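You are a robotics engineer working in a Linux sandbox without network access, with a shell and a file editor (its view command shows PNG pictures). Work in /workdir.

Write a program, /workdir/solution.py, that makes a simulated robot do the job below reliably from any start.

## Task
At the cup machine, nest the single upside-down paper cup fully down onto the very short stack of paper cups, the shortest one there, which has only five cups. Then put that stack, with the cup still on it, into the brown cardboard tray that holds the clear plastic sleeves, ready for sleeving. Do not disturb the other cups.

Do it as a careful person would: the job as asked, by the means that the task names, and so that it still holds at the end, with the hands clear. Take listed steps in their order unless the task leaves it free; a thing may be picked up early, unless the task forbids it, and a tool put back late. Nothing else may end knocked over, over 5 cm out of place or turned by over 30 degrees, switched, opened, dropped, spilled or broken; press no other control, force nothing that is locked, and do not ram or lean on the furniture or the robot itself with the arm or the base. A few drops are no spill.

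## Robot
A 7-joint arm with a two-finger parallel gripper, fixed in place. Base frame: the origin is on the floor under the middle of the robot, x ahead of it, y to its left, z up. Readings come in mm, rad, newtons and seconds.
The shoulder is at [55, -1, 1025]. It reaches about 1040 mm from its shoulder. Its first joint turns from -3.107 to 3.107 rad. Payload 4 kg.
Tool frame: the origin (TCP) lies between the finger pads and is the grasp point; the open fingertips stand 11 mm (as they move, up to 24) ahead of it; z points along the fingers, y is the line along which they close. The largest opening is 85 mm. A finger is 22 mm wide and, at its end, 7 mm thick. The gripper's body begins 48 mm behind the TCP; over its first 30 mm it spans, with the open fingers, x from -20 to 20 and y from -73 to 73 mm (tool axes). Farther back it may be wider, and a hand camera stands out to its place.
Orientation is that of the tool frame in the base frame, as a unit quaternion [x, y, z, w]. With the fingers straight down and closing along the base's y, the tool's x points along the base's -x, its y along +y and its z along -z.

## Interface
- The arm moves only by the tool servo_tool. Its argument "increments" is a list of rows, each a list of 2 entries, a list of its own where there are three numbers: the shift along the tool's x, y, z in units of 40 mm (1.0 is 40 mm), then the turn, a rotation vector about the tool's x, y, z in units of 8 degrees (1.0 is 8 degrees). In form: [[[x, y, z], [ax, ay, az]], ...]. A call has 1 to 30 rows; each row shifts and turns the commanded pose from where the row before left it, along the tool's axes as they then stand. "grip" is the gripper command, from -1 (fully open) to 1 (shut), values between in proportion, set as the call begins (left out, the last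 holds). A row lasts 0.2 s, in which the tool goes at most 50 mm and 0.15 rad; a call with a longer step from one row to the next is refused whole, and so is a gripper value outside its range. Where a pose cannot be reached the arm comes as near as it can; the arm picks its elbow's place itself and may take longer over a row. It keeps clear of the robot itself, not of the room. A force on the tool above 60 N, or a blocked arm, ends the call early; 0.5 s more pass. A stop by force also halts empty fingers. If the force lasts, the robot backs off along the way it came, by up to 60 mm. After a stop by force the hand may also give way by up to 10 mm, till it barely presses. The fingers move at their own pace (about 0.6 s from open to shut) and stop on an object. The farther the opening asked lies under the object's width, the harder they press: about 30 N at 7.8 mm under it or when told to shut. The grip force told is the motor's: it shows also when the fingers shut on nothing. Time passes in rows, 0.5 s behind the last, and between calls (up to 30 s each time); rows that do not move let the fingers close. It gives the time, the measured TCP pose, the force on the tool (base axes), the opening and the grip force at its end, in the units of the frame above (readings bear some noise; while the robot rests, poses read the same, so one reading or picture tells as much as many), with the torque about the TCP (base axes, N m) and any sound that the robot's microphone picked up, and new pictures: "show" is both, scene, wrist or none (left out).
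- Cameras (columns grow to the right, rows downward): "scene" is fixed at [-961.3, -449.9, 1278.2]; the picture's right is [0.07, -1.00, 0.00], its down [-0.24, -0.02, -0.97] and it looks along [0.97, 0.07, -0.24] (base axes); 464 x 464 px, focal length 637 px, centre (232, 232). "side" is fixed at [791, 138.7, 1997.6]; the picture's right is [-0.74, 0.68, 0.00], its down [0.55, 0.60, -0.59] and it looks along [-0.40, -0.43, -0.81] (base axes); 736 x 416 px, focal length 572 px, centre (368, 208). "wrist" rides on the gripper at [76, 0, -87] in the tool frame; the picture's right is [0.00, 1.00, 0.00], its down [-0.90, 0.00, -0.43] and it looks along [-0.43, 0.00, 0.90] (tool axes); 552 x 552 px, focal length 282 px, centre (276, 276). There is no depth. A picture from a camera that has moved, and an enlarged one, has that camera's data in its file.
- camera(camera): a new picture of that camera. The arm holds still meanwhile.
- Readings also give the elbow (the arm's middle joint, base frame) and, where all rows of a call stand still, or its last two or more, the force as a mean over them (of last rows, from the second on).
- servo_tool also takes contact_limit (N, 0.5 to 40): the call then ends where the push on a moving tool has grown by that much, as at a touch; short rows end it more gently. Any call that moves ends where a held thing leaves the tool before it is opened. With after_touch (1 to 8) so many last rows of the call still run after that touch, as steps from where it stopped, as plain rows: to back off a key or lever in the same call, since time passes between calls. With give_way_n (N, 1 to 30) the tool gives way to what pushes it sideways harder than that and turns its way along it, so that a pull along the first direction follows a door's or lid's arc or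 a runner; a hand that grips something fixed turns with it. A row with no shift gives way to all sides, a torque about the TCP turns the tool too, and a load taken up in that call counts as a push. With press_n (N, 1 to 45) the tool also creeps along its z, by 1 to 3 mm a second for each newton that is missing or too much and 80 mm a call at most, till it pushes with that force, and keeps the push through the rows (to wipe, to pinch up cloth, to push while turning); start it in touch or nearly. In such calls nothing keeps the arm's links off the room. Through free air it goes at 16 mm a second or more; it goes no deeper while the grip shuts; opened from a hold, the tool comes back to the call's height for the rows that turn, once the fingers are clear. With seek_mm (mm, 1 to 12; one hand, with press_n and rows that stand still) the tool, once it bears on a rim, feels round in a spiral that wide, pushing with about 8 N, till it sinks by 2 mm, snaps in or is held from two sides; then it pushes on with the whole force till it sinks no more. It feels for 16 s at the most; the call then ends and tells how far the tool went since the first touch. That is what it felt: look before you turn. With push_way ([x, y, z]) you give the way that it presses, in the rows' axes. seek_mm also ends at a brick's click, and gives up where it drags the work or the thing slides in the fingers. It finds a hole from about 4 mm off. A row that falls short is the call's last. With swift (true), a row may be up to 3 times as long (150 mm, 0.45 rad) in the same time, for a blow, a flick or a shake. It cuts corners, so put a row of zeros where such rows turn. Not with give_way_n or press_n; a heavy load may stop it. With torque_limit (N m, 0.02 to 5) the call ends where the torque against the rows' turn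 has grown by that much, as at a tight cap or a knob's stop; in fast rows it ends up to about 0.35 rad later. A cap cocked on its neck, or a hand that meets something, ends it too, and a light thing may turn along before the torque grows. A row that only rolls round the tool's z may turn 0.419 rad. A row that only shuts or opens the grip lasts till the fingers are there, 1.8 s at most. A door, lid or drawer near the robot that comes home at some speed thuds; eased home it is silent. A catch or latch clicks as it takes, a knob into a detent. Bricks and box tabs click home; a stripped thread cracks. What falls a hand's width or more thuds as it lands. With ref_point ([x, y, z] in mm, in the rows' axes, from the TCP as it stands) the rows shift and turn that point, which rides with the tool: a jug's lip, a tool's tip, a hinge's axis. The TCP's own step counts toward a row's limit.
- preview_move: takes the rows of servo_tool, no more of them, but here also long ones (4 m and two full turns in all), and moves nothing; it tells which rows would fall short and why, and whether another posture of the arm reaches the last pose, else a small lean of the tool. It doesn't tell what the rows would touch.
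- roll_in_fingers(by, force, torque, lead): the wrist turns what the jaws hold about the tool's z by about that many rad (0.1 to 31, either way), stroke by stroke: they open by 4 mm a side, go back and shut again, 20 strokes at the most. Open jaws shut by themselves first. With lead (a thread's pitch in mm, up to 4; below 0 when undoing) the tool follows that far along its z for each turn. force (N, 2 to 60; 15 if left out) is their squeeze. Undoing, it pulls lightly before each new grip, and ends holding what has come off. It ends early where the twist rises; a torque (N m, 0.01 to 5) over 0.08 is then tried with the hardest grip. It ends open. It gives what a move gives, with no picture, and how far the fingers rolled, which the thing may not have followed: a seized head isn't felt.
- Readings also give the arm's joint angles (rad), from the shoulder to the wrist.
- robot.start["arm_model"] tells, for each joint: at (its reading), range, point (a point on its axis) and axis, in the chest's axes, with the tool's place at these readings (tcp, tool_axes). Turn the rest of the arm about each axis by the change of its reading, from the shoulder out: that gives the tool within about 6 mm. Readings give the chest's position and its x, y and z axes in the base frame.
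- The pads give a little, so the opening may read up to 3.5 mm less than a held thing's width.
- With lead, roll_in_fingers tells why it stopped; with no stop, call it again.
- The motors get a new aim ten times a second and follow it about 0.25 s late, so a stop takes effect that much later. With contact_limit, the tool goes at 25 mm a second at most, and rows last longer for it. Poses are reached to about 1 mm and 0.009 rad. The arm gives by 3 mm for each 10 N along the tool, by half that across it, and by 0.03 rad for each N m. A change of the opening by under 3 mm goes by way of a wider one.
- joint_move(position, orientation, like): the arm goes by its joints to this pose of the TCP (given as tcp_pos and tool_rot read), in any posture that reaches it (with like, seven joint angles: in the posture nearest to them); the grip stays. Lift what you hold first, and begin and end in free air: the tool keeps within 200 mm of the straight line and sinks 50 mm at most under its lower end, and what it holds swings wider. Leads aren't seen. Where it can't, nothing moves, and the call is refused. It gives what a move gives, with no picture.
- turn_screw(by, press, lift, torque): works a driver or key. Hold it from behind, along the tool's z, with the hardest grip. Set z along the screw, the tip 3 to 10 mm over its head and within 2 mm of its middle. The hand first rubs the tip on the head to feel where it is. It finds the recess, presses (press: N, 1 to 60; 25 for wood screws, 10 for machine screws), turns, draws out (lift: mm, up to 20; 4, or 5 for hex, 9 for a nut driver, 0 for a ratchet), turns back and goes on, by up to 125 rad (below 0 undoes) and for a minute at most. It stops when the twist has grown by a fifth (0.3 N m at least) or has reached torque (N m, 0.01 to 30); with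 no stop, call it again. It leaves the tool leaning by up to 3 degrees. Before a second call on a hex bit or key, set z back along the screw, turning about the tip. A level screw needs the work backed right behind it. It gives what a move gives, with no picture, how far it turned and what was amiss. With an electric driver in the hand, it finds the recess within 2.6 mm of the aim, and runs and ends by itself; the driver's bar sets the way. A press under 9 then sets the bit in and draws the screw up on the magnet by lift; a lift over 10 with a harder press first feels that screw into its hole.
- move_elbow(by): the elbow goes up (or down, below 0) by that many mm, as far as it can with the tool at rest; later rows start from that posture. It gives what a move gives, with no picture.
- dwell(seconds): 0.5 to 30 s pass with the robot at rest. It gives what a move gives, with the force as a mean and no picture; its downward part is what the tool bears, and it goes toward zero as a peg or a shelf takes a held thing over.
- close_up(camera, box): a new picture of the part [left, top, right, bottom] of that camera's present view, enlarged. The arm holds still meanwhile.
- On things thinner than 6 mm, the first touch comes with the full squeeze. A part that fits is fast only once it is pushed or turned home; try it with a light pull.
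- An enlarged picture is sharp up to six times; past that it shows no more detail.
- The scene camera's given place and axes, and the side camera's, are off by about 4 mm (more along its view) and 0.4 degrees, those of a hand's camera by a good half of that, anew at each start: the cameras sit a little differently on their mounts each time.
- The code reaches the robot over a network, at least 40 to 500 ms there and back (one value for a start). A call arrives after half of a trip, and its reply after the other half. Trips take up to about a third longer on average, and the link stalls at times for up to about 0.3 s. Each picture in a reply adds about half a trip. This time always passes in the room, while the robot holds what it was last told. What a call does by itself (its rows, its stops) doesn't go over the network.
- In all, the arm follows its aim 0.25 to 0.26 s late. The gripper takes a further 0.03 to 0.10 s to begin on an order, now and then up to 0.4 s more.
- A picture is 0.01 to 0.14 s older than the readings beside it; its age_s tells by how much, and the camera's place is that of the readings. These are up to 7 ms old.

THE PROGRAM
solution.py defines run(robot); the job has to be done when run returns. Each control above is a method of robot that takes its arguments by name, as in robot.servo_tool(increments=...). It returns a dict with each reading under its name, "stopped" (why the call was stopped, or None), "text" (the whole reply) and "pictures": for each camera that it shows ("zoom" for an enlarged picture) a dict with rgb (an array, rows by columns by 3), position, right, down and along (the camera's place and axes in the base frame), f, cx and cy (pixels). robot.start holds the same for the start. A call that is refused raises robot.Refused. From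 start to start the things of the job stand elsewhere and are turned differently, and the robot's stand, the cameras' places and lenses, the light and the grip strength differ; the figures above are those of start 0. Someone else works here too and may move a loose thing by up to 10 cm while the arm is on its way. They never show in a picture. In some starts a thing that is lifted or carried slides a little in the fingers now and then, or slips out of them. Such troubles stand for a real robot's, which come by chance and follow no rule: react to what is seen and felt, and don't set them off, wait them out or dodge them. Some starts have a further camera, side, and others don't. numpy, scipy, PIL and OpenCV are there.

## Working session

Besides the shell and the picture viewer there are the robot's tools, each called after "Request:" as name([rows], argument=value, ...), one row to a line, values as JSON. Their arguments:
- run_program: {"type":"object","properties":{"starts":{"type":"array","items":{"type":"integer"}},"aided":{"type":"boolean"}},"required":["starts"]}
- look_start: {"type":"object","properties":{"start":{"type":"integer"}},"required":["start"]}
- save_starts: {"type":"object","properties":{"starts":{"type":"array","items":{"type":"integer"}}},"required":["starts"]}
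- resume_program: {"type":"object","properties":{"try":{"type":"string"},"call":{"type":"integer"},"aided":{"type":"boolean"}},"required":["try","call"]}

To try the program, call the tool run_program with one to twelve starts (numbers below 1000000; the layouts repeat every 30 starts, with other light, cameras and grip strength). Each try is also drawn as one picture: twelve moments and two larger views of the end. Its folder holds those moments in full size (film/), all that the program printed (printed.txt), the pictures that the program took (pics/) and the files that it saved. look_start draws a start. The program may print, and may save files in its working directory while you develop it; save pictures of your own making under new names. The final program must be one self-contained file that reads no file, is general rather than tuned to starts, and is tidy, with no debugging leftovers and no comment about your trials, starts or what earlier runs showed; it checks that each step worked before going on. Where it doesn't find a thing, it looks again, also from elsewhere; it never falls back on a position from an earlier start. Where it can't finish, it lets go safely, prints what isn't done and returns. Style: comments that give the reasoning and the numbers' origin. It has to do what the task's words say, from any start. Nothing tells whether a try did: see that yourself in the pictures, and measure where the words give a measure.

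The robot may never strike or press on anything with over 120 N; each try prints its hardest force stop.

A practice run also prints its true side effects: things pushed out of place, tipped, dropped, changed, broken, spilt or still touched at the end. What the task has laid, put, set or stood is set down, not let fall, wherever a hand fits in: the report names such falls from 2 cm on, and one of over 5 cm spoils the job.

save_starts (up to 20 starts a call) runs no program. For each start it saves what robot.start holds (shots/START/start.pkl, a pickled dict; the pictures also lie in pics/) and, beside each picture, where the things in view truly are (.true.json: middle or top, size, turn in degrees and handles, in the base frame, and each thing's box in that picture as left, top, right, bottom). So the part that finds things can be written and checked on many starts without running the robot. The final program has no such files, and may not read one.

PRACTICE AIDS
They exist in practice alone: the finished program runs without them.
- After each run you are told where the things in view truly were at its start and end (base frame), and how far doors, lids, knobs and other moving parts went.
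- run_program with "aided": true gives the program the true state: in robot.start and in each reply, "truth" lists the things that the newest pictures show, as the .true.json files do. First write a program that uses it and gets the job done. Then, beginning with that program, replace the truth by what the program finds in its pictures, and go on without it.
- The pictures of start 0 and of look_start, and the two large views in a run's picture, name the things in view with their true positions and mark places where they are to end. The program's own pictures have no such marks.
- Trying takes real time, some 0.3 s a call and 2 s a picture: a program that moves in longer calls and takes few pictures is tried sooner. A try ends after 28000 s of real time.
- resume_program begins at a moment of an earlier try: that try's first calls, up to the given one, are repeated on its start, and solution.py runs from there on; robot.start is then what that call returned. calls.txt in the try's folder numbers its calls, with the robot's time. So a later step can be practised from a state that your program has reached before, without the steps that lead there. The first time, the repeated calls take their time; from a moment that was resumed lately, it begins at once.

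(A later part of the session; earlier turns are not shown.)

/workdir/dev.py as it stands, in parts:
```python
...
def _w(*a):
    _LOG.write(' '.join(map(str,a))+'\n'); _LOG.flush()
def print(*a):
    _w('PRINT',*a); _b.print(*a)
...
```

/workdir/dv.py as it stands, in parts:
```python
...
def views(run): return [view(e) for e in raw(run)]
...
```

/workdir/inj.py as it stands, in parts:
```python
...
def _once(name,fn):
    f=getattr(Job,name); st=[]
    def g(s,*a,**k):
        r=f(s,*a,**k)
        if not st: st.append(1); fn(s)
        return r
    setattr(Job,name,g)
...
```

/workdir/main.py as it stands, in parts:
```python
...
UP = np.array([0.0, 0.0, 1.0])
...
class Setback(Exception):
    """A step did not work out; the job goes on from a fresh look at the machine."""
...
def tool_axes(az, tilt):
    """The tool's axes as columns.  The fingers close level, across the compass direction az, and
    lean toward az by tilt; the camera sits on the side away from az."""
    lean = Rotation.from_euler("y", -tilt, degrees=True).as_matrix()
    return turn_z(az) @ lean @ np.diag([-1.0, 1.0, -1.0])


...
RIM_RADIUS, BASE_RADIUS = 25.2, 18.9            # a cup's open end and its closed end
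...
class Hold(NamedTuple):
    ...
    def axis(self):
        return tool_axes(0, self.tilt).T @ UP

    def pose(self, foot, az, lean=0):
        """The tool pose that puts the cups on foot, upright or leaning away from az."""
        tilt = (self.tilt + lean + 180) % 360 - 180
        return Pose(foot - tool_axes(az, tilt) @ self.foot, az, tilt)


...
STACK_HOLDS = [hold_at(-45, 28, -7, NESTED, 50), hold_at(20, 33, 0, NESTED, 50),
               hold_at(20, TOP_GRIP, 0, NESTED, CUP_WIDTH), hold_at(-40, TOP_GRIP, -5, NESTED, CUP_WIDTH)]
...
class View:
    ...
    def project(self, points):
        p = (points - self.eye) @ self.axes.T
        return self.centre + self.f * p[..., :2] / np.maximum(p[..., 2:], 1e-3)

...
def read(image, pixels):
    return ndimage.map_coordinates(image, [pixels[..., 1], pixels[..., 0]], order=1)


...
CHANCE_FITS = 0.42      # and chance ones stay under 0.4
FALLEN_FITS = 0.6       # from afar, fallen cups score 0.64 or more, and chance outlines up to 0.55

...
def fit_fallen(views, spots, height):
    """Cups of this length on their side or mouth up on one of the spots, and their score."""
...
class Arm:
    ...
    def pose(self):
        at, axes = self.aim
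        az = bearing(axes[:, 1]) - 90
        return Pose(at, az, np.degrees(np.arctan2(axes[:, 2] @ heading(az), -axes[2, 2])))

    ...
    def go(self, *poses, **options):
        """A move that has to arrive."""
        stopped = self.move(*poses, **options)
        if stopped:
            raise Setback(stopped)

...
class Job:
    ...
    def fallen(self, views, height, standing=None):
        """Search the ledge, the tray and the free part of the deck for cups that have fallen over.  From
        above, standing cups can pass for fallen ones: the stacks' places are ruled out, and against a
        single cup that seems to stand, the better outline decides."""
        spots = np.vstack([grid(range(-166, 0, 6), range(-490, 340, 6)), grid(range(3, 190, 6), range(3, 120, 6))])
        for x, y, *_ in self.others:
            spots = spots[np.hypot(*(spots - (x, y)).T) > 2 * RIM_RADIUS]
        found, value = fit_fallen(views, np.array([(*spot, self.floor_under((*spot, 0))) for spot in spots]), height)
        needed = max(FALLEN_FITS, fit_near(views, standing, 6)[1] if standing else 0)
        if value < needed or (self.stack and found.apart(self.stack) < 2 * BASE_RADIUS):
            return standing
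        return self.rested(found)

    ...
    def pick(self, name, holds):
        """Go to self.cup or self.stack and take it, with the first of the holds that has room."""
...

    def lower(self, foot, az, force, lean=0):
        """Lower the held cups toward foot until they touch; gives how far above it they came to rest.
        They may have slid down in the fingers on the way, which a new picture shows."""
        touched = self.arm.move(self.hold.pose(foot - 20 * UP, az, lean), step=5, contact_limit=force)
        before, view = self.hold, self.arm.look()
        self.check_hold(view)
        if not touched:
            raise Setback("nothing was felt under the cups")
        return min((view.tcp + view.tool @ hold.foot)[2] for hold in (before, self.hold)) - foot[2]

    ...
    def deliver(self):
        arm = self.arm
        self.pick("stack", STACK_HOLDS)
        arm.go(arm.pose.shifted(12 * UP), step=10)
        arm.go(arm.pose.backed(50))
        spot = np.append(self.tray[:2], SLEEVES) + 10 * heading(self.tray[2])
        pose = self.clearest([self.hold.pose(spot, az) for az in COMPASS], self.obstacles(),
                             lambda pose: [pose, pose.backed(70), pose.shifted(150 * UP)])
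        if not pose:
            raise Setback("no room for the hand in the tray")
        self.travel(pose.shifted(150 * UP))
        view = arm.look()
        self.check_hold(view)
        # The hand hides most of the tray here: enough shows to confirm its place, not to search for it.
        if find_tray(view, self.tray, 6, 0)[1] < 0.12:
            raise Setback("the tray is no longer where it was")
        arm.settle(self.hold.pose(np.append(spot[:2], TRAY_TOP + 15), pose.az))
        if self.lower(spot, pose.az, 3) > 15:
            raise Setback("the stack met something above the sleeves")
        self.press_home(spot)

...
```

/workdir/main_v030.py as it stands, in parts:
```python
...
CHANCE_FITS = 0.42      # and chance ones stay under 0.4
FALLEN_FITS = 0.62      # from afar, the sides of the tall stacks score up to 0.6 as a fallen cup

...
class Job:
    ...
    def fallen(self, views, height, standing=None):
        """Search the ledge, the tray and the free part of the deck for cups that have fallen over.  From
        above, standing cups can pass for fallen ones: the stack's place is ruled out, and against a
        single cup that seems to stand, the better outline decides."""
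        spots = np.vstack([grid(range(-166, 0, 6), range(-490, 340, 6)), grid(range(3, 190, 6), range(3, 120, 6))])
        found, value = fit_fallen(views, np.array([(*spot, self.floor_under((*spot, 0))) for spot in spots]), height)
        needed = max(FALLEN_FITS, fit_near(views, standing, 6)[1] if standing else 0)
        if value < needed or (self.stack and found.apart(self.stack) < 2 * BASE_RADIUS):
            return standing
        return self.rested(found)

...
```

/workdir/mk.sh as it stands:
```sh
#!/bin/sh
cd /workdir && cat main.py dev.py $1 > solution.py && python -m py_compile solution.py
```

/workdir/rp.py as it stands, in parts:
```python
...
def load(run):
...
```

Request:
run_program(starts=[137,138,139,140,141,142,143,144,145,146,147,148])

```text
start 137: the program ran to its end; ended at 188 s after 91 calls; force stops 0; side effects: none; picture: runs/036_start137/film.png
truly, at the start (base frame, mm): paper cup stack middle [657.0, 67.0, 970.0], turned -162.0 degrees; cardboard tray middle [524.0, -392.0, 784.0], turned -90.0 degrees; cup shell stack middle [697.0, -358.0, 1180.0], turned -90.0 degrees; top cup middle [642.0, -259.0, 968.0], turned 164.0 degrees; top cup middle [512.0, -221.0, 859.0], turned -141.0 degrees; top cup middle [491.0, -174.0, 859.0], turned 179.0 degrees; top cup middle [571.0, -146.0, 918.0], turned -35.0 degrees; paper cup stack middle [642.0, -259.0, 916.0], turned 164.0 degrees; top cup middle [691.0, -241.0, 989.0], turned 133.0 degrees; top cup middle [528.0, -103.0, 880.0], turned -90.0 degrees; top cup middle [478.0, -72.0, 876.0], turned -60.0 degrees; paper cup stack middle [512.0, -222.0, 815.0], turned -141.0 degrees; paper cup stack middle [490.0, -174.0, 815.0], turned 179.0 degrees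; top cup middle [627.0, -114.0, 939.0], turned 60.0 degrees; paper cup stack middle [572.0, -147.0, 865.0], turned -35.0 degrees; paper cup stack middle [691.0, -241.0, 937.0], turned 133.0 degrees
truly, at the end (base frame, mm): paper cup stack middle [537.0, -403.0, 797.0], turned -152.0 degrees; cardboard tray middle [524.0, -392.0, 784.0], turned -90.0 degrees; top cup middle [563.0, 390.0, 947.0], turned 130.0 degrees; paper cup stack middle [563.0, 390.0, 895.0], turned 130.0 degrees; top cup middle [510.0, 503.0, 956.0], turned -61.0 degrees; paper cup stack middle [510.0, 503.0, 903.0], turned -61.0 degrees; top cup middle [385.0, 495.0, 876.0], turned -115.0 degrees; top cup middle [476.0, -18.0, 872.0], turned 106.0 degrees; deck stop button middle [717.0, 79.0, 955.0], slid to -0.0 (shut 0.0, open 3.0); deck start button middle [717.0, 53.0, 955.0], slid to -0.0 (shut 0.0, open 3.0); top cup middle [280.0, 485.0, 876.0], turned 111.0 degrees; paper cup stack middle [563.0, 390.0, 809.0], turned 130.0 degrees; top cup middle [478.0, -72.0, 876.0], turned -60.0 degrees; counted cup stack middle [385.0, 495.0, 823.0], turned -115.0 degrees; paper cup stack middle [477.0, -16.0, 821.0], turned 106.0 degrees; counted cup stack middle [280.0, 485.0, 823.0], turned 111.0 degrees
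truly, parts that move: deck start button slides from 0 (shut) to 3 (open) mm: -0 at the start, -0 to -0 on the way, -0 at the end; deck stop button slides from 0 (shut) to 3 (open) mm: -0 at the start, -0 to -0 on the way, -0 at the end; red stop button slides from 0 (shut) to 4 (open) mm: -0 at the start, -0 to -0 on the way, -0 at the end; mould carousel turns from 0 (shut) to 360 (open) degrees: 0 at the start, 0 to 0 on the way, 0 at the end
Done: the cup is nested on the short stack, and the stack stands in the tray.

start 138: the program ran to its end; ended at 218 s after 88 calls; force stops 0; side effects: none; picture: runs/036_start138/film.png
truly, at the start (base frame, mm): paper cup stack middle [669.0, 20.0, 970.0], turned 72.0 degrees; cardboard tray middle [524.0, -442.0, 784.0], turned -90.0 degrees; top cup middle [476.0, -68.0, 872.0], turned 106.0 degrees; top cup middle [563.0, 340.0, 947.0], turned 130.0 degrees; top cup middle [478.0, -122.0, 876.0], turned -60.0 degrees; paper cup stack middle [477.0, -66.0, 821.0], turned 106.0 degrees; paper cup stack middle [563.0, 340.0, 895.0], turned 130.0 degrees; top cup middle [510.0, 100.0, 775.0], turned -90.0 degrees; top cup middle [528.0, -153.0, 880.0], turned -90.0 degrees; paper cup stack middle [479.0, -120.0, 823.0], turned -60.0 degrees; deck stop button middle [717.0, 29.0, 955.0], slid to -0.0 (shut 0.0, open 3.0); deck start button middle [717.0, 3.0, 955.0], slid to -0.0 (shut 0.0, open 3.0); top cup middle [510.0, 453.0, 956.0], turned -61.0 degrees; top cup middle [579.0, -144.0, 880.0], turned 180.0 degrees; top cup middle [280.0, 435.0, 876.0], turned 111.0 degrees; top cup middle [385.0, 445.0, 876.0], turned -115.0 degrees
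truly, at the end (base frame, mm): paper cup stack middle [536.0, -460.0, 803.0], turned 81.0 degrees; cardboard tray middle [530.0, -434.0, 784.0], turned -92.0 degrees; top cup middle [563.0, 340.0, 947.0], turned 130.0 degrees; paper cup stack middle [563.0, 340.0, 895.0], turned 130.0 degrees; top cup middle [510.0, 453.0, 956.0], turned -61.0 degrees; paper cup stack middle [510.0, 453.0, 903.0], turned -61.0 degrees; top cup middle [385.0, 445.0, 876.0], turned -115.0 degrees; top cup middle [476.0, -68.0, 872.0], turned 106.0 degrees; deck stop button middle [717.0, 29.0, 955.0], slid to -0.0 (shut 0.0, open 3.0); deck start button middle [717.0, 3.0, 955.0], slid to -0.0 (shut 0.0, open 3.0); paper cup stack middle [563.0, 340.0, 809.0], turned 130.0 degrees; top cup middle [478.0, -122.0, 876.0], turned -60.0 degrees; paper cup stack middle [477.0, -66.0, 821.0], turned 106.0 degrees; counted cup stack middle [385.0, 445.0, 823.0], turned -115.0 degrees; counted cup stack middle [280.0, 435.0, 823.0], turned 111.0 degrees; paper cup stack middle [510.0, 454.0, 813.0], turned -61.0 degrees
truly, parts that move: deck stop button slides from 0 (shut) to 3 (open) mm: -0 at the start, -0 to -0 on the way, -0 at the end; deck start button slides from 0 (shut) to 3 (open) mm: -0 at the start, -0 to -0 on the way, -0 at the end; mould carousel turns from 0 (shut) to 360 (open) degrees: 0 at the start, 0 to 0 on the way, 0 at the end
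Done: the cup is nested on the short stack, and the stack stands in the tray.

start 139: the program ran to its end; ended at 235 s after 93 calls; force stops 0; side effects: none; picture: runs/036_start139/film.png
truly, at the start (base frame, mm): paper cup stack middle [460.0, 568.0, 970.0], turned -109.0 degrees; cardboard tray middle [683.0, 128.0, 784.0], turned -45.0 degrees
truly, at the end (base frame, mm): paper cup stack middle [699.0, 134.0, 797.0], turned -99.0 degrees; cardboard tray middle [683.0, 128.0, 784.0], turned -45.0 degrees; top cup middle [158.0, 709.0, 947.0], turned 175.0 degrees; paper cup stack middle [158.0, 710.0, 895.0], turned 175.0 degrees; top cup middle [40.0, 752.0, 956.0], turned -16.0 degrees; paper cup stack middle [40.0, 752.0, 903.0], turned -16.0 degrees; top cup middle [-42.0, 658.0, 876.0], turned -70.0 degrees; top cup middle [385.0, 359.0, 872.0], turned 151.0 degrees; deck stop button middle [486.0, 598.0, 955.0], slid to -0.0 (shut 0.0, open 3.0); deck start button middle [505.0, 580.0, 955.0], slid to -0.0 (shut 0.0, open 3.0); paper cup stack middle [158.0, 710.0, 809.0], turned 175.0 degrees; top cup middle [-110.0, 576.0, 876.0], turned 156.0 degrees; counted cup stack middle [-42.0, 658.0, 823.0], turned -70.0 degrees; top cup middle [424.0, 323.0, 876.0], turned -15.0 degrees; paper cup stack middle [384.0, 361.0, 821.0], turned 151.0 degrees; counted cup stack middle [-110.0, 576.0, 823.0], turned 156.0 degrees
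truly, parts that move: deck start button slides from 0 (shut) to 3 (open) mm: -0 at the start, -0 to -0 on the way, -0 at the end; deck stop button slides from 0 (shut) to 3 (open) mm: -0 at the start, -0 to -0 on the way, -0 at the end; mould carousel turns from 0 (shut) to 360 (open) degrees: 0 at the start, 0 to 0 on the way, 0 at the end
Done: the cup is nested on the short stack, and the stack stands in the tray.

start 140: the program ran to its end; ended at 220 s after 89 calls; force stops 0; side effects: none; picture: runs/036_start140/film.png
truly, at the start (base frame, mm): paper cup stack middle [471.0, -417.0, 970.0], turned 117.0 degrees; cardboard tray middle [22.0, -648.0, 784.0], turned -135.0 degrees; top cup middle [253.0, -349.0, 872.0], turned 61.0 degrees; top cup middle [217.0, -389.0, 876.0], turned -105.0 degrees; top cup middle [230.0, -446.0, 880.0], turned -135.0 degrees; top cup middle [292.0, -524.0, 939.0], turned 15.0 degrees; top cup middle [339.0, -546.0, 977.0], turned -168.0 degrees; top cup middle [230.0, -507.0, 918.0], turned -80.0 degrees; paper cup stack middle [255.0, -349.0, 821.0], turned 61.0 degrees; top cup middle [273.0, -476.0, 880.0], turned 135.0 degrees; deck start button middle [474.0, -469.0, 955.0], slid to -0.0 (shut 0.0, open 3.0); deck stop button middle [492.0, -451.0, 955.0], slid to -0.0 (shut 0.0, open 3.0); paper cup stack middle [219.0, -388.0, 823.0], turned -105.0 degrees; paper cup stack middle [340.0, -546.0, 924.0], turned -168.0 degrees; top cup middle [344.0, -597.0, 993.0], turned 92.0 degrees; paper cup stack middle [292.0, -525.0, 886.0], turned 15.0 degrees
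truly, at the end (base frame, mm): paper cup stack middle [27.0, -665.0, 797.0], turned 126.0 degrees; cardboard tray middle [22.0, -648.0, 784.0], turned -135.0 degrees; top cup middle [603.0, -122.0, 947.0], turned 85.0 degrees; paper cup stack middle [603.0, -122.0, 895.0], turned 85.0 degrees; top cup middle [646.0, -5.0, 956.0], turned -106.0 degrees; paper cup stack middle [646.0, -4.0, 903.0], turned -106.0 degrees; top cup middle [552.0, 78.0, 876.0], turned -160.0 degrees; top cup middle [253.0, -349.0, 872.0], turned 61.0 degrees; deck stop button middle [492.0, -451.0, 955.0], slid to -0.0 (shut 0.0, open 3.0); deck start button middle [474.0, -469.0, 955.0], slid to -0.0 (shut 0.0, open 3.0); paper cup stack middle [604.0, -122.0, 809.0], turned 85.0 degrees; top cup middle [470.0, 145.0, 876.0], turned 66.0 degrees; top cup middle [217.0, -389.0, 876.0], turned -105.0 degrees; counted cup stack middle [552.0, 78.0, 823.0], turned -160.0 degrees; paper cup stack middle [255.0, -349.0, 821.0], turned 61.0 degrees; counted cup stack middle [470.0, 145.0, 823.0], turned 66.0 degrees
truly, parts that move: deck start button slides from 0 (shut) to 3 (open) mm: -0 at the start, -0 to -0 on the way, -0 at the end; deck stop button slides from 0 (shut) to 3 (open) mm: -0 at the start, -0 to -0 on the way, -0 at the end; mould carousel turns from 0 (shut) to 360 (open) degrees: 0 at the start, 0 to 0 on the way, 0 at the end
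Done: the cup is nested on the short stack, and the stack stands in the tray.

start 141: the program ran to its end; ended at 405 s after 139 calls; force stops 0; side effects: none; picture: runs/036_start141/film.png
truly, at the start (base frame, mm): paper cup stack middle [481.0, -430.0, 970.0], turned -98.0 degrees; cardboard tray middle [58.0, -683.0, 784.0], turned -135.0 degrees; top cup middle [189.0, -505.0, 859.0], turned 134.0 degrees; top cup middle [171.0, -554.0, 859.0], turned 174.0 degrees; top cup middle [252.0, -424.0, 876.0], turned -105.0 degrees; main switch middle [-139.0, -781.0, 1310.0], turned to 90.0 degrees (shut 0.0, open 90.0)
truly, at the end (base frame, mm): paper cup stack middle [42.0, -707.0, 793.0], turned -120.0 degrees; cardboard tray middle [58.0, -684.0, 784.0], turned -135.0 degrees; top cup middle [639.0, -158.0, 947.0], turned 85.0 degrees; paper cup stack middle [639.0, -158.0, 895.0], turned 85.0 degrees; top cup middle [681.0, -40.0, 956.0], turned -106.0 degrees; paper cup stack middle [681.0, -40.0, 903.0], turned -106.0 degrees; top cup middle [587.0, 42.0, 876.0], turned -160.0 degrees; top cup middle [289.0, -385.0, 872.0], turned 61.0 degrees; deck stop button middle [527.0, -486.0, 955.0], slid to -0.0 (shut 0.0, open 3.0); deck start button middle [509.0, -505.0, 955.0], slid to -0.0 (shut 0.0, open 3.0); paper cup stack middle [639.0, -158.0, 809.0], turned 85.0 degrees; counted cup stack middle [587.0, 42.0, 823.0], turned -160.0 degrees; top cup middle [252.0, -424.0, 876.0], turned -105.0 degrees; paper cup stack middle [291.0, -384.0, 821.0], turned 61.0 degrees; paper cup stack middle [682.0, -39.0, 813.0], turned -106.0 degrees; top cup middle [431.0, 177.0, 876.0], turned -135.0 degrees
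truly, parts that move: main switch turns from 0 (shut) to 90 (open) degrees: 90 at the start, 90 to 90 on the way, 90 at the end; deck start button slides from 0 (shut) to 3 (open) mm: -0 at the start, -0 to -0 on the way, -0 at the end; deck stop button slides from 0 (shut) to 3 (open) mm: -0 at the start, -0 to -0 on the way, -0 at the end; heater switch turns from 0 (shut) to 60 (open) degrees: 0 at the start, 0 to 0 on the way, 0 at the end; green start button slides from 0 (shut) to 4 (open) mm: -0 at the start, -0 to -0 on the way, -0 at the end; red stop button slides from 0 (shut) to 4 (open) mm: -0 at the start, -0 to -0 on the way, -0 at the end; mould carousel turns from 0 (shut) to 360 (open) degrees: 0 at the start, 0 to 0 on the way, 0 at the end
Setback: the short stack is not to be seen
Setback: the short stack is not to be seen
Setback: the short stack is not to be seen
Setback: the short stack is not to be seen
Not done: the stack is not known to stand in the tray (the short stack is not to be seen).

start 142: the program ran to its end; ended at 193 s after 92 calls; force stops 0; side effects: none; picture: runs/036_start142/film.png
truly, at the start (base frame, mm): paper cup stack middle [554.0, -438.0, 970.0], turned -108.0 degrees; cardboard tray middle [129.0, -683.0, 784.0], turned -135.0 degrees; top cup middle [359.0, -385.0, 872.0], turned 61.0 degrees; top cup middle [323.0, -424.0, 876.0], turned -105.0 degrees; paper cup stack middle [361.0, -384.0, 821.0], turned 61.0 degrees; top cup middle [336.0, -481.0, 880.0], turned -135.0 degrees; paper cup stack middle [325.0, -424.0, 823.0], turned -105.0 degrees; top cup middle [336.0, -543.0, 918.0], turned -80.0 degrees; top cup middle [259.0, -505.0, 859.0], turned 134.0 degrees; top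 cup middle [379.0, -511.0, 880.0], turned 135.0 degrees; paper cup stack middle [337.0, -481.0, 825.0], turned -135.0 degrees; top cup middle [398.0, -559.0, 939.0], turned 15.0 degrees; paper cup stack middle [336.0, -544.0, 865.0], turned -80.0 degrees; paper cup stack middle [259.0, -505.0, 815.0], turned 134.0 degrees; top cup middle [445.0, -581.0, 977.0], turned -168.0 degrees; top cup middle [242.0, -554.0, 859.0], turned 174.0 degrees
truly, at the end (base frame, mm): paper cup stack middle [131.0, -699.0, 797.0], turned -99.0 degrees; cardboard tray middle [128.0, -683.0, 784.0], turned -135.0 degrees; top cup middle [709.0, -158.0, 947.0], turned 85.0 degrees; paper cup stack middle [710.0, -158.0, 895.0], turned 85.0 degrees; top cup middle [752.0, -40.0, 956.0], turned -106.0 degrees; paper cup stack middle [752.0, -40.0, 903.0], turned -106.0 degrees; top cup middle [658.0, 43.0, 876.0], turned -160.0 degrees; top cup middle [359.0, -385.0, 872.0], turned 61.0 degrees; deck stop button middle [598.0, -486.0, 955.0], slid to -0.0 (shut 0.0, open 3.0); deck start button middle [580.0, -505.0, 955.0], slid to -0.0 (shut 0.0, open 3.0); paper cup stack middle [710.0, -158.0, 809.0], turned 85.0 degrees; top cup middle [576.0, 110.0, 876.0], turned 66.0 degrees; top cup middle [323.0, -424.0, 876.0], turned -105.0 degrees; paper cup stack middle [361.0, -384.0, 821.0], turned 61.0 degrees; counted cup stack middle [658.0, 43.0, 823.0], turned -160.0 degrees; counted cup stack middle [576.0, 110.0, 823.0], turned 66.0 degrees
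truly, parts that move: deck start button slides from 0 (shut) to 3 (open) mm: -0 at the start, -0 to -0 on the way, -0 at the end; deck stop button slides from 0 (shut) to 3 (open) mm: -0 at the start, -0 to -0 on the way, -0 at the end; main switch turns from 0 (shut) to 90 (open) degrees: 90 at the start, 90 to 90 on the way, 90 at the end; heater switch turns from 0 (shut) to 60 (open) degrees: 0 at the start, 0 to 0 on the way, 0 at the end; green start button slides from 0 (shut) to 4 (open) mm: -0 at the start, -0 to -0 on the way, -0 at the end; red stop button slides from 0 (shut) to 4 (open) mm: -0 at the start, -0 to -0 on the way, -0 at the end; mould carousel turns from 0 (shut) to 360 (open) degrees: 0 at the start, 0 to 0 on the way, 0 at the end
Done: the cup is nested on the short stack, and the stack stands in the tray.

start 143: the program ran to its end; ended at 208 s after 91 calls; force stops 0; side effects: none; picture: runs/036_start143/film.png
truly, at the start (base frame, mm): paper cup stack middle [559.0, -458.0, 970.0], turned 27.0 degrees; cardboard tray middle [129.0, -683.0, 784.0], turned -135.0 degrees; top cup middle [359.0, -385.0, 872.0], turned 61.0 degrees; top cup middle [323.0, -424.0, 876.0], turned -105.0 degrees; top cup middle [336.0, -481.0, 880.0], turned -135.0 degrees; paper cup stack middle [361.0, -384.0, 821.0], turned 61.0 degrees; paper cup stack middle [325.0, -424.0, 823.0], turned -105.0 degrees; top cup middle [336.0, -543.0, 918.0], turned -80.0 degrees; top cup middle [379.0, -511.0, 880.0], turned 135.0 degrees; top cup middle [398.0, -559.0, 939.0], turned 15.0 degrees; top cup middle [259.0, -505.0, 859.0], turned 134.0 degrees; paper cup stack middle [337.0, -481.0, 825.0], turned -135.0 degrees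; top cup middle [445.0, -581.0, 977.0], turned -168.0 degrees; paper cup stack middle [336.0, -544.0, 865.0], turned -80.0 degrees; paper cup stack middle [398.0, -560.0, 886.0], turned 15.0 degrees; paper cup stack middle [379.0, -512.0, 825.0], turned 135.0 degrees
truly, at the end (base frame, mm): paper cup stack middle [128.0, -705.0, 795.0], turned 34.0 degrees; cardboard tray middle [134.0, -686.0, 784.0], turned -135.0 degrees; top cup middle [709.0, -158.0, 947.0], turned 85.0 degrees; paper cup stack middle [710.0, -158.0, 895.0], turned 85.0 degrees; top cup middle [752.0, -40.0, 956.0], turned -106.0 degrees; paper cup stack middle [752.0, -40.0, 903.0], turned -106.0 degrees; top cup middle [658.0, 43.0, 876.0], turned -160.0 degrees; top cup middle [359.0, -385.0, 872.0], turned 61.0 degrees; deck stop button middle [598.0, -486.0, 955.0], slid to -0.0 (shut 0.0, open 3.0); deck start button middle [580.0, -505.0, 955.0], slid to -0.0 (shut 0.0, open 3.0); paper cup stack middle [710.0, -158.0, 809.0], turned 85.0 degrees; top cup middle [576.0, 110.0, 876.0], turned 66.0 degrees; top cup middle [323.0, -424.0, 876.0], turned -105.0 degrees; paper cup stack middle [361.0, -384.0, 821.0], turned 61.0 degrees; counted cup stack middle [658.0, 43.0, 823.0], turned -160.0 degrees; counted cup stack middle [576.0, 110.0, 823.0], turned 66.0 degrees
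truly, parts that move: deck stop button slides from 0 (shut) to 3 (open) mm: -0 at the start, -0 to -0 on the way, -0 at the end; deck start button slides from 0 (shut) to 3 (open) mm: -0 at the start, -0 to -0 on the way, -0 at the end; mould carousel turns from 0 (shut) to 360 (open) degrees: 0 at the start, 0 to 0 on the way, 0 at the end
Done: the cup is nested on the short stack, and the stack stands in the tray.

start 144: the program ran to its end; ended at 199 s after 87 calls; force stops 0; side effects: none; picture: runs/036_start144/film.png
truly, at the start (base frame, mm): paper cup stack middle [514.0, -330.0, 970.0], turned 64.0 degrees; cardboard tray middle [93.0, -577.0, 784.0], turned -135.0 degrees; top cup middle [301.0, -437.0, 918.0], turned -80.0 degrees; top cup middle [288.0, -318.0, 876.0], turned -105.0 degrees; top cup middle [363.0, -453.0, 939.0], turned 15.0 degrees; top cup middle [301.0, -375.0, 880.0], turned -135.0 degrees; top cup middle [271.0, -566.0, 968.0], turned 119.0 degrees; top cup middle [410.0, -475.0, 977.0], turned -168.0 degrees; top cup middle [224.0, -399.0, 859.0], turned 134.0 degrees; top cup middle [324.0, -279.0, 872.0], turned 61.0 degrees; top cup middle [206.0, -447.0, 859.0], turned 174.0 degrees; top cup middle [343.0, -405.0, 880.0], turned 135.0 degrees; top cup middle [318.0, -588.0, 989.0], turned 88.0 degrees; cup shell stack middle [240.0, -675.0, 1180.0], turned -135.0 degrees; paper cup stack middle [301.0, -437.0, 865.0], turned -80.0 degrees; top cup middle [415.0, -526.0, 993.0], turned 92.0 degrees
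truly, at the end (base frame, mm): paper cup stack middle [93.0, -594.0, 797.0], turned 77.0 degrees; cardboard tray middle [93.0, -577.0, 784.0], turned -135.0 degrees; top cup middle [674.0, -52.0, 947.0], turned 85.0 degrees; paper cup stack middle [674.0, -52.0, 895.0], turned 85.0 degrees; top cup middle [716.0, 66.0, 956.0], turned -106.0 degrees; paper cup stack middle [717.0, 66.0, 903.0], turned -106.0 degrees; top cup middle [622.0, 149.0, 876.0], turned -160.0 degrees; top cup middle [324.0, -279.0, 872.0], turned 61.0 degrees; deck stop button middle [563.0, -380.0, 955.0], slid to -0.0 (shut 0.0, open 3.0); deck start button middle [544.0, -399.0, 955.0], slid to -0.0 (shut 0.0, open 3.0); paper cup stack middle [674.0, -52.0, 809.0], turned 85.0 degrees; top cup middle [541.0, 216.0, 876.0], turned 66.0 degrees; top cup middle [288.0, -318.0, 876.0], turned -105.0 degrees; counted cup stack middle [622.0, 149.0, 823.0], turned -160.0 degrees; paper cup stack middle [326.0, -278.0, 821.0], turned 61.0 degrees; counted cup stack middle [541.0, 216.0, 823.0], turned 66.0 degrees
truly, parts that move: deck stop button slides from 0 (shut) to 3 (open) mm: -0 at the start, -0 to -0 on the way, -0 at the end; deck start button slides from 0 (shut) to 3 (open) mm: -0 at the start, -0 to -0 on the way, -0 at the end; main switch turns from 0 (shut) to 90 (open) degrees: 90 at the start, 90 to 90 on the way, 90 at the end; heater switch turns from 0 (shut) to 60 (open) degrees: 0 at the start, 0 to 0 on the way, 0 at the end; green start button slides from 0 (shut) to 4 (open) mm: -0 at the start, -0 to -0 on the way, -0 at the end; mould carousel turns from 0 (shut) to 360 (open) degrees: 0 at the start, 0 to 0 on the way, 0 at the end
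Done: the cup is nested on the short stack, and the stack stands in the tray.

start 145: the program ran to its end; ended at 221 s after 88 calls; force stops 0; side effects: none; picture: runs/036_start145/film.png
truly, at the start (base frame, mm): paper cup stack middle [518.0, -394.0, 970.0], turned 27.0 degrees; cardboard tray middle [93.0, -648.0, 784.0], turned -135.0 degrees; top cup middle [224.0, -470.0, 859.0], turned 134.0 degrees; top cup middle [206.0, -518.0, 859.0], turned 174.0 degrees; top cup middle [288.0, -389.0, 876.0], turned -105.0 degrees; top cup middle [301.0, -507.0, 918.0], turned -80.0 degrees; top cup middle [301.0, -446.0, 880.0], turned -135.0 degrees; paper cup stack middle [224.0, -470.0, 815.0], turned 134.0 degrees; top cup middle [271.0, -637.0, 968.0], turned 119.0 degrees; paper cup stack middle [205.0, -518.0, 815.0], turned 174.0 degrees; top cup middle [324.0, -349.0, 872.0], turned 61.0 degrees; paper cup stack middle [301.0, -508.0, 865.0], turned -80.0 degrees; paper cup stack middle [289.0, -388.0, 823.0], turned -105.0 degrees; top cup middle [363.0, -524.0, 939.0], turned 15.0 degrees; paper cup stack middle [271.0, -637.0, 916.0], turned 119.0 degrees; top cup middle [343.0, -476.0, 880.0], turned 135.0 degrees
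truly, at the end (base frame, mm): paper cup stack middle [95.0, -663.0, 796.0], turned 38.0 degrees; cardboard tray middle [93.0, -648.0, 784.0], turned -135.0 degrees; top cup middle [674.0, -122.0, 947.0], turned 85.0 degrees; paper cup stack middle [674.0, -122.0, 895.0], turned 85.0 degrees; top cup middle [716.0, -5.0, 956.0], turned -106.0 degrees; paper cup stack middle [717.0, -4.0, 903.0], turned -106.0 degrees; top cup middle [622.0, 78.0, 876.0], turned -160.0 degrees; top cup middle [324.0, -349.0, 872.0], turned 61.0 degrees; deck stop button middle [563.0, -451.0, 955.0], slid to -0.0 (shut 0.0, open 3.0); deck start button middle [544.0, -469.0, 955.0], slid to -0.0 (shut 0.0, open 3.0); paper cup stack middle [674.0, -122.0, 809.0], turned 85.0 degrees; top cup middle [541.0, 145.0, 876.0], turned 66.0 degrees; top cup middle [288.0, -389.0, 876.0], turned -105.0 degrees; paper cup stack middle [326.0, -349.0, 821.0], turned 61.0 degrees; counted cup stack middle [622.0, 78.0, 823.0], turned -160.0 degrees; counted cup stack middle [541.0, 145.0, 823.0], turned 66.0 degrees
truly, parts that move: deck start button slides from 0 (shut) to 3 (open) mm: -0 at the start, -0 to -0 on the way, -0 at the end; deck stop button slides from 0 (shut) to 3 (open) mm: -0 at the start, -0 to -0 on the way, -0 at the end; main switch turns from 0 (shut) to 90 (open) degrees: 90 at the start, 90 to 90 on the way, 90 at the end; heater switch turns from 0 (shut) to 60 (open) degrees: 0 at the start, 0 to 0 on the way, 0 at the end; mould carousel turns from 0 (shut) to 360 (open) degrees: 0 at the start, 0 to 0 on the way, 0 at the end
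Done: the cup is nested on the short stack, and the stack stands in the tray.

start 146: the program ran to its end; ended at 191 s after 88 calls; force stops 0; side effects: none; picture: runs/036_start146/film.png
truly, at the start (base frame, mm): paper cup stack middle [553.0, -377.0, 970.0], turned -40.0 degrees; cardboard tray middle [128.0, -612.0, 784.0], turned -135.0 degrees; top cup middle [259.0, -434.0, 859.0], turned 134.0 degrees; top cup middle [242.0, -483.0, 859.0], turned 174.0 degrees; top cup middle [336.0, -472.0, 918.0], turned -80.0 degrees; top cup middle [323.0, -353.0, 876.0], turned -105.0 degrees; top cup middle [306.0, -601.0, 968.0], turned 119.0 degrees; top cup middle [336.0, -410.0, 880.0], turned -135.0 degrees; cup shell stack middle [275.0, -711.0, 1180.0], turned -135.0 degrees; main switch middle [-68.0, -710.0, 1310.0], turned to 90.0 degrees (shut 0.0, open 90.0); paper cup stack middle [259.0, -434.0, 815.0], turned 134.0 degrees; paper cup stack middle [241.0, -483.0, 815.0], turned 174.0 degrees; paper cup stack middle [336.0, -473.0, 865.0], turned -80.0 degrees; top cup middle [398.0, -488.0, 939.0], turned 15.0 degrees; paper cup stack middle [306.0, -601.0, 916.0], turned 119.0 degrees; top cup middle [359.0, -314.0, 872.0], turned 61.0 degrees
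truly, at the end (base frame, mm): paper cup stack middle [134.0, -630.0, 790.0], turned -26.0 degrees; cardboard tray middle [128.0, -612.0, 784.0], turned -135.0 degrees; top cup middle [709.0, -87.0, 947.0], turned 85.0 degrees; paper cup stack middle [710.0, -87.0, 895.0], turned 85.0 degrees; top cup middle [752.0, 31.0, 956.0], turned -106.0 degrees; paper cup stack middle [752.0, 31.0, 903.0], turned -106.0 degrees; top cup middle [658.0, 113.0, 876.0], turned -160.0 degrees; top cup middle [359.0, -314.0, 872.0], turned 61.0 degrees; deck stop button middle [598.0, -416.0, 955.0], slid to -0.0 (shut 0.0, open 3.0); deck start button middle [580.0, -434.0, 955.0], slid to -0.0 (shut 0.0, open 3.0); paper cup stack middle [710.0, -87.0, 809.0], turned 85.0 degrees; top cup middle [323.0, -353.0, 876.0], turned -105.0 degrees; counted cup stack middle [658.0, 113.0, 823.0], turned -160.0 degrees; paper cup stack middle [361.0, -314.0, 821.0], turned 61.0 degrees; paper cup stack middle [753.0, 32.0, 813.0], turned -106.0 degrees
truly, parts that move: main switch turns from 0 (shut) to 90 (open) degrees: 90 at the start, 90 to 90 on the way, 90 at the end; deck start button slides from 0 (shut) to 3 (open) mm: -0 at the start, -0 to -0 on the way, -0 at the end; deck stop button slides from 0 (shut) to 3 (open) mm: -0 at the start, -0 to -0 on the way, -0 at the end; heater switch turns from 0 (shut) to 60 (open) degrees: 0 at the start, 0 to 0 on the way, 0 at the end; speed dial turns from 0 (shut) to 180 (open) degrees: 90 at the start, 90 to 90 on the way, 90 at the end; mould carousel turns from 0 (shut) to 360 (open) degrees: 0 at the start, 0 to 0 on the way, 0 at the end
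Done: the cup is nested on the short stack, and the stack stands in the tray.

start 147: the program ran to its end; ended at 190 s after 88 calls; force stops 0; side effects: none; picture: runs/036_start147/film.png
truly, at the start (base frame, mm): paper cup stack middle [482.0, -359.0, 970.0], turned 27.0 degrees; cardboard tray middle [58.0, -612.0, 784.0], turned -135.0 degrees; top cup middle [189.0, -434.0, 859.0], turned 134.0 degrees; top cup middle [265.0, -472.0, 918.0], turned -80.0 degrees; top cup middle [171.0, -483.0, 859.0], turned 174.0 degrees; top cup middle [252.0, -353.0, 876.0], turned -105.0 degrees; top cup middle [265.0, -410.0, 880.0], turned -135.0 degrees; top cup middle [236.0, -601.0, 968.0], turned 119.0 degrees; paper cup stack middle [189.0, -434.0, 815.0], turned 134.0 degrees; paper cup stack middle [265.0, -473.0, 865.0], turned -80.0 degrees; top cup middle [327.0, -488.0, 939.0], turned 15.0 degrees; paper cup stack middle [170.0, -483.0, 815.0], turned 174.0 degrees; top cup middle [289.0, -314.0, 872.0], turned 61.0 degrees; paper cup stack middle [236.0, -601.0, 916.0], turned 119.0 degrees; top cup middle [308.0, -440.0, 880.0], turned 135.0 degrees; paper cup stack middle [254.0, -353.0, 823.0], turned -105.0 degrees
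truly, at the end (base frame, mm): paper cup stack middle [60.0, -630.0, 796.0], turned 37.0 degrees; cardboard tray middle [65.0, -604.0, 784.0], turned -138.0 degrees; top cup middle [639.0, -87.0, 947.0], turned 85.0 degrees; paper cup stack middle [639.0, -87.0, 895.0], turned 85.0 degrees; top cup middle [681.0, 31.0, 956.0], turned -106.0 degrees; paper cup stack middle [681.0, 31.0, 903.0], turned -106.0 degrees; top cup middle [587.0, 113.0, 876.0], turned -160.0 degrees; top cup middle [289.0, -314.0, 872.0], turned 61.0 degrees; deck stop button middle [527.0, -416.0, 955.0], slid to -0.0 (shut 0.0, open 3.0); deck start button middle [509.0, -434.0, 955.0], slid to -0.0 (shut 0.0, open 3.0); paper cup stack middle [639.0, -87.0, 809.0], turned 85.0 degrees; top cup middle [252.0, -353.0, 876.0], turned -105.0 degrees; counted cup stack middle [587.0, 113.0, 823.0], turned -160.0 degrees; paper cup stack middle [291.0, -314.0, 821.0], turned 61.0 degrees; paper cup stack middle [682.0, 32.0, 813.0], turned -106.0 degrees
truly, parts that move: deck start button slides from 0 (shut) to 3 (open) mm: -0 at the start, -0 to -0 on the way, -0 at the end; deck stop button slides from 0 (shut) to 3 (open) mm: -0 at the start, -0 to -0 on the way, -0 at the end; mould carousel turns from 0 (shut) to 360 (open) degrees: 0 at the start, 0 to 0 on the way, 0 at the end
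Done: the cup is nested on the short stack, and the stack stands in the tray.

start 148: the program ran to its end; ended at 186 s after 86 calls; force stops 0; side effects: none; picture: runs/036_start148/film.png
truly, at the start (base frame, mm): paper cup stack middle [482.0, -359.0, 970.0], turned 27.0 degrees; cardboard tray middle [58.0, -612.0, 784.0], turned -135.0 degrees; top cup middle [289.0, -314.0, 872.0], turned 61.0 degrees; top cup middle [252.0, -353.0, 876.0], turned -105.0 degrees; deck start button middle [509.0, -434.0, 955.0], slid to -0.0 (shut 0.0, open 3.0); top cup middle [375.0, -510.0, 977.0], turned -168.0 degrees; top cup middle [327.0, -488.0, 939.0], turned 15.0 degrees; top cup middle [265.0, -410.0, 880.0], turned -135.0 degrees; paper cup stack middle [291.0, -314.0, 821.0], turned 61.0 degrees; top cup middle [308.0, -440.0, 880.0], turned 135.0 degrees; top cup middle [265.0, -472.0, 918.0], turned -80.0 degrees; paper cup stack middle [375.0, -510.0, 924.0], turned -168.0 degrees; paper cup stack middle [254.0, -353.0, 823.0], turned -105.0 degrees; top cup middle [379.0, -562.0, 993.0], turned 92.0 degrees; paper cup stack middle [328.0, -489.0, 886.0], turned 15.0 degrees; top cup middle [473.0, -529.0, 964.0], turned -32.0 degrees
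truly, at the end (base frame, mm): paper cup stack middle [56.0, -628.0, 794.0], turned 35.0 degrees; cardboard tray middle [63.0, -612.0, 784.0], turned -131.0 degrees; top cup middle [639.0, -87.0, 947.0], turned 85.0 degrees; paper cup stack middle [639.0, -87.0, 895.0], turned 85.0 degrees; top cup middle [681.0, 31.0, 956.0], turned -106.0 degrees; paper cup stack middle [681.0, 31.0, 903.0], turned -106.0 degrees; top cup middle [587.0, 113.0, 876.0], turned -160.0 degrees; top cup middle [289.0, -314.0, 872.0], turned 61.0 degrees; deck stop button middle [527.0, -416.0, 955.0], slid to -0.0 (shut 0.0, open 3.0); deck start button middle [509.0, -434.0, 955.0], slid to -0.0 (shut 0.0, open 3.0); top cup middle [506.0, 180.0, 876.0], turned 66.0 degrees; paper cup stack middle [639.0, -87.0, 809.0], turned 85.0 degrees; top cup middle [252.0, -353.0, 876.0], turned -105.0 degrees; counted cup stack middle [587.0, 113.0, 823.0], turned -160.0 degrees; paper cup stack middle [291.0, -314.0, 821.0], turned 61.0 degrees; counted cup stack middle [506.0, 180.0, 823.0], turned 66.0 degrees
truly, parts that move: deck start button slides from 0 (shut) to 3 (open) mm: -0 at the start, -0 to -0 on the way, -0 at the end; deck stop button slides from 0 (shut) to 3 (open) mm: -0 at the start, -0 to -0 on the way, -0 at the end; main switch turns from 0 (shut) to 90 (open) degrees: 90 at the start, 90 to 90 on the way, 90 at the end; heater switch turns from 0 (shut) to 60 (open) degrees: 0 at the start, 0 to 0 on the way, 0 at the end; green start button slides from 0 (shut) to 4 (open) mm: -0 at the start, -0 to -0 on the way, -0 at the end; red stop button slides from 0 (shut) to 4 (open) mm: -0 at the start, -0 to -0 on the way, -0 at the end; mould carousel turns from 0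 (shut) to 360 (open) degrees: 0 at the start, 0 to 0 on the way, 0 at the end
Done: the cup is nested on the short stack, and the stack stands in the tray.
```

```bash
cd /workdir && python - <<'E'
import rp,cv2,numpy as np,main as m,glob
from multiprocessing import Pool
def one(s):
    Vs,_=rp.load(f'036_start{s}'); low=[v for v in Vs if v.eye[2]<1260]
    last=low[-1]; k=[i for i,v in enumerate(Vs) if v is last][0]
    f=lambda v,c,w: cv2.resize(cv2.getRectSubPix(v.rgb[:,:,::-1].copy(),(w,w),tuple(map(float,c))),(270,270),interpolation=cv2.INTER_CUBIC)
    col=[f(low[-2],(276,330),400),f(last,(276,330),400),f(Vs[-6],Vs[-6].project(np.array([-84,-398,800.])),130),f(Vs[-4],Vs[-4].project(np.array([-84,-398,800.])),150)]
    im=np.vstack(col).clip(0,255).astype(np.uint8); cv2.putText(im,str(s),(2,18),0,.7,(0,255,0),2)
    return im,(s,low[-2].tcp.round(1),last.tcp.round(1))
with Pool(2) as p: R=p.map(one,[138,141,143,146,147,148])
for r in R: print(r[1])
cv2.imwrite('/tmp/a.png',np.hstack([r[0] for r in R]))
E
```

```text
(138, array([ -92. , -397.3,  789.8]), array([ -92.3, -397.9,  823.9]))
(141, array([ -90.2, -397.6,  788.5]), array([ -88.2, -398.6,  825.2]))
(143, array([ -98. , -399. ,  789.4]), array([ -97.7, -402.2,  822.9]))
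(146, array([ -90.6, -397.1,  789.5]), array([ -90.3, -397.4,  823.5]))
(147, array([ -94.2, -396.2,  789.3]), array([ -93.5, -395.7,  822.6]))
(148, array([-100. , -400.2,  789.8]), array([ -99.7, -400.2,  823.4]))
```

View /tmp/a.png

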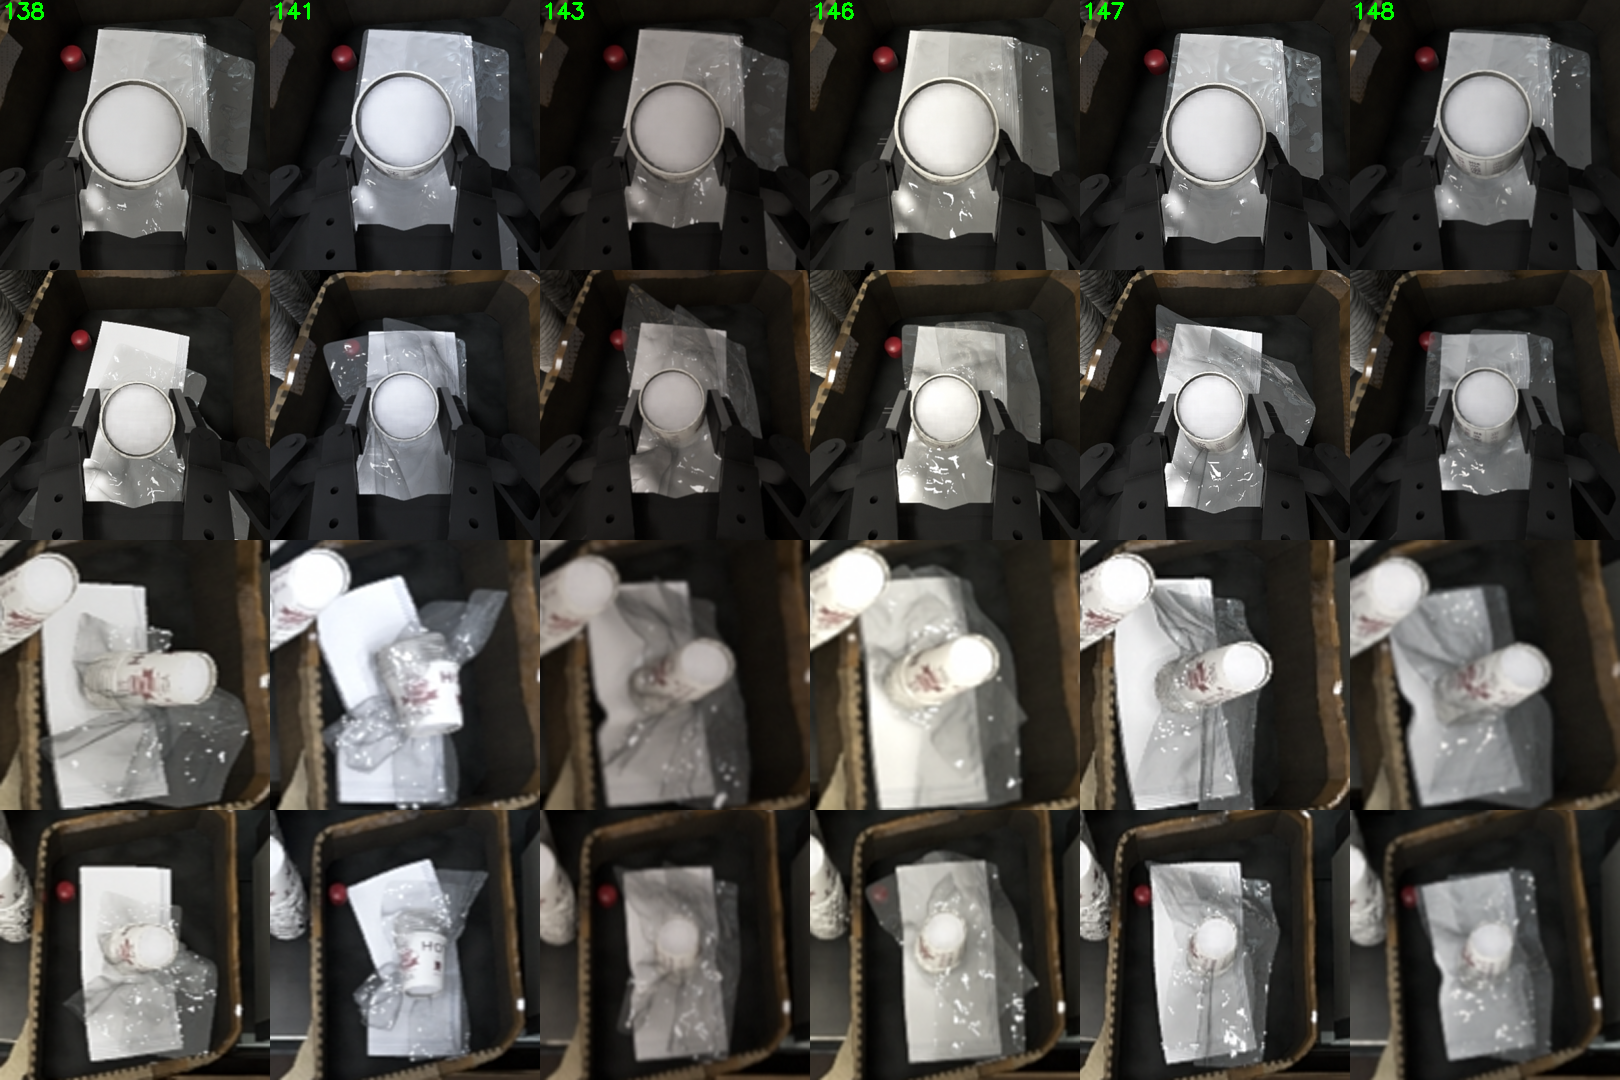

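```bash
cd /workdir; cp main_v030.py solution.py; cat > t_slv.py <<'E'
import glob,pickle,sys,numpy as np
out=[]
for p in sorted(sum([glob.glob(f'runs/{r}_*/views.pkl') for r in sys.argv[1:]],[])):
    V=pickle.load(open(p,'rb'))
    if not V or not V[0].get('truth'): continue
    S=[]
    for e in V:
        T=e['truth'] or []; sl=[t for t in T if t['name']=='plastic sleeve']; tr=[t for t in T if t['name']=='cardboard tray']
        if len(sl)==2 and tr: S.append((np.array([t['centre'] for t in sl]),np.array(tr[0]['centre'])))
    if len(S)>1:
        a,b=S[0][0],S[-1][0]; d=min(np.linalg.norm(a-b,axis=1).max(),np.linalg.norm(a-b[::-1],axis=1).max())
        out.append('%s:%.0f/%.0f'%(p[5:-10].replace('_start','.'),d,np.linalg.norm(S[0][1]-S[-1][1])))
print('sleeve shift/tray shift',' '.join(out))
E
python t_slv.py 015 017 018 020 034 035
```

```text
sleeve shift/tray shift 015.38:9/1 015.40:6/1 015.43:7/1 015.44:12/1 015.45:4/1 015.46:0/0 015.47:7/1 015.48:5/1 015.49:3/1 015.50:9/1 015.51:9/1 015.54:4/1 017.44:5/1 017.46:1/1 017.55:3/1 017.56:10/1 017.57:5/0 017.58:9/1 017.59:3/1 017.60:3/1 018.58:10/1 018.61:6/1 018.62:4/1 018.63:11/1 018.64:6/1 018.65:1/1 018.66:2/1 018.67:12/1 018.68:1/1 018.69:4/1 020.11:11/1 020.4:2/1 034.125:8/0 034.128:4/0 034.19:6/0 034.22:7/0 035.125:22/0 035.19:31/0 035.22:5/1
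```

```bash
cd /workdir && cp main_v030.py main.py && python - <<'E'
s=open('main.py').read()
def rep(a,b):
    global s
    assert s.count(a)==1,(a,s.count(a)); s=s.replace(a,b)
rep("FALLEN_FITS = 0.62      # from afar, the sides of the tall stacks score up to 0.6 as a fallen cup",
    "FALLEN_FITS = 0.6       # from afar, fallen cups score 0.64 or more, and chance outlines up to 0.55")
rep("the stack's place is ruled out, and","the stacks' places are ruled out, and")
rep('''        found, value = fit_fallen(views, np.array(''','''        for x, y, *_ in self.others:
            spots = spots[np.hypot(*(spots - (x, y)).T) > 2 * RIM_RADIUS]
        found, value = fit_fallen(views, np.array(''')
rep('''        return tool_axes(0, self.tilt).T @ UP

''','''        return tool_axes(0, self.tilt).T @ UP

    @property
    def top(self):
        return self.foot + self.height * self.axis

''')
rep("def lower(self, foot, az, force, lean=0):","def lower(self, foot, az, force, lean=0, step=5):")
rep("az, lean), step=5, contact_limit=force)","az, lean), step=step, contact_limit=force)")
rep('''        self.pick("stack", STACK_HOLDS)
''','''        self.pick("stack", STACK_HOLDS)
        picked = self.hold
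''')
rep('''        if self.lower(spot, pose.az, 3) > 15:
            raise Setback("the stack met something above the sleeves")
''','''        # Under a push of a few newtons the loose sleeves crumple and can tip the stack, so it touches
        # down slowly.  For the same reason a cup that has ridden up is pressed home on the ledge, not here.
        arm.go(self.hold.pose(spot + 25 * UP, pose.az), step=5, contact_limit=3)
        if self.lower(spot, pose.az, 2, step=1.6) > 15:
            raise Setback("the stack met something above the sleeves")
        if (self.hold.top - picked.top) @ picked.axis > 7:      # twice the pictures' error
            self.nested = False
            raise Setback("the cup has ridden up on the stack")
''')
open('main.py','w').write(s)
E
cat > /tmp/x.py <<'E'
_lo=Job.lower; _once=[]
def _l(s,foot,az,force,lean=0,step=5):
    r=_lo(s,foot,az,force,lean,step)
    if step<2:
        _w('RISE %.1f excess %.1f'%((s.hold.top-STACK_HOLDS[0].top)@STACK_HOLDS[0].axis,r), s.arm.reply['contact_force'])
        if not _once and abs(s.arm.origin[1]+443)<15 and abs(s.arm.origin[0]-363)<15 or not _once and s.arm.origin[1]>300:
            _once.append(1); s.hold=s.hold._replace(foot=s.hold.foot+10*s.hold.axis); _w('INJECT')
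    return r
Job.lower=_l
E
./mk.sh /tmp/x.py
```

```text
(no output)
```

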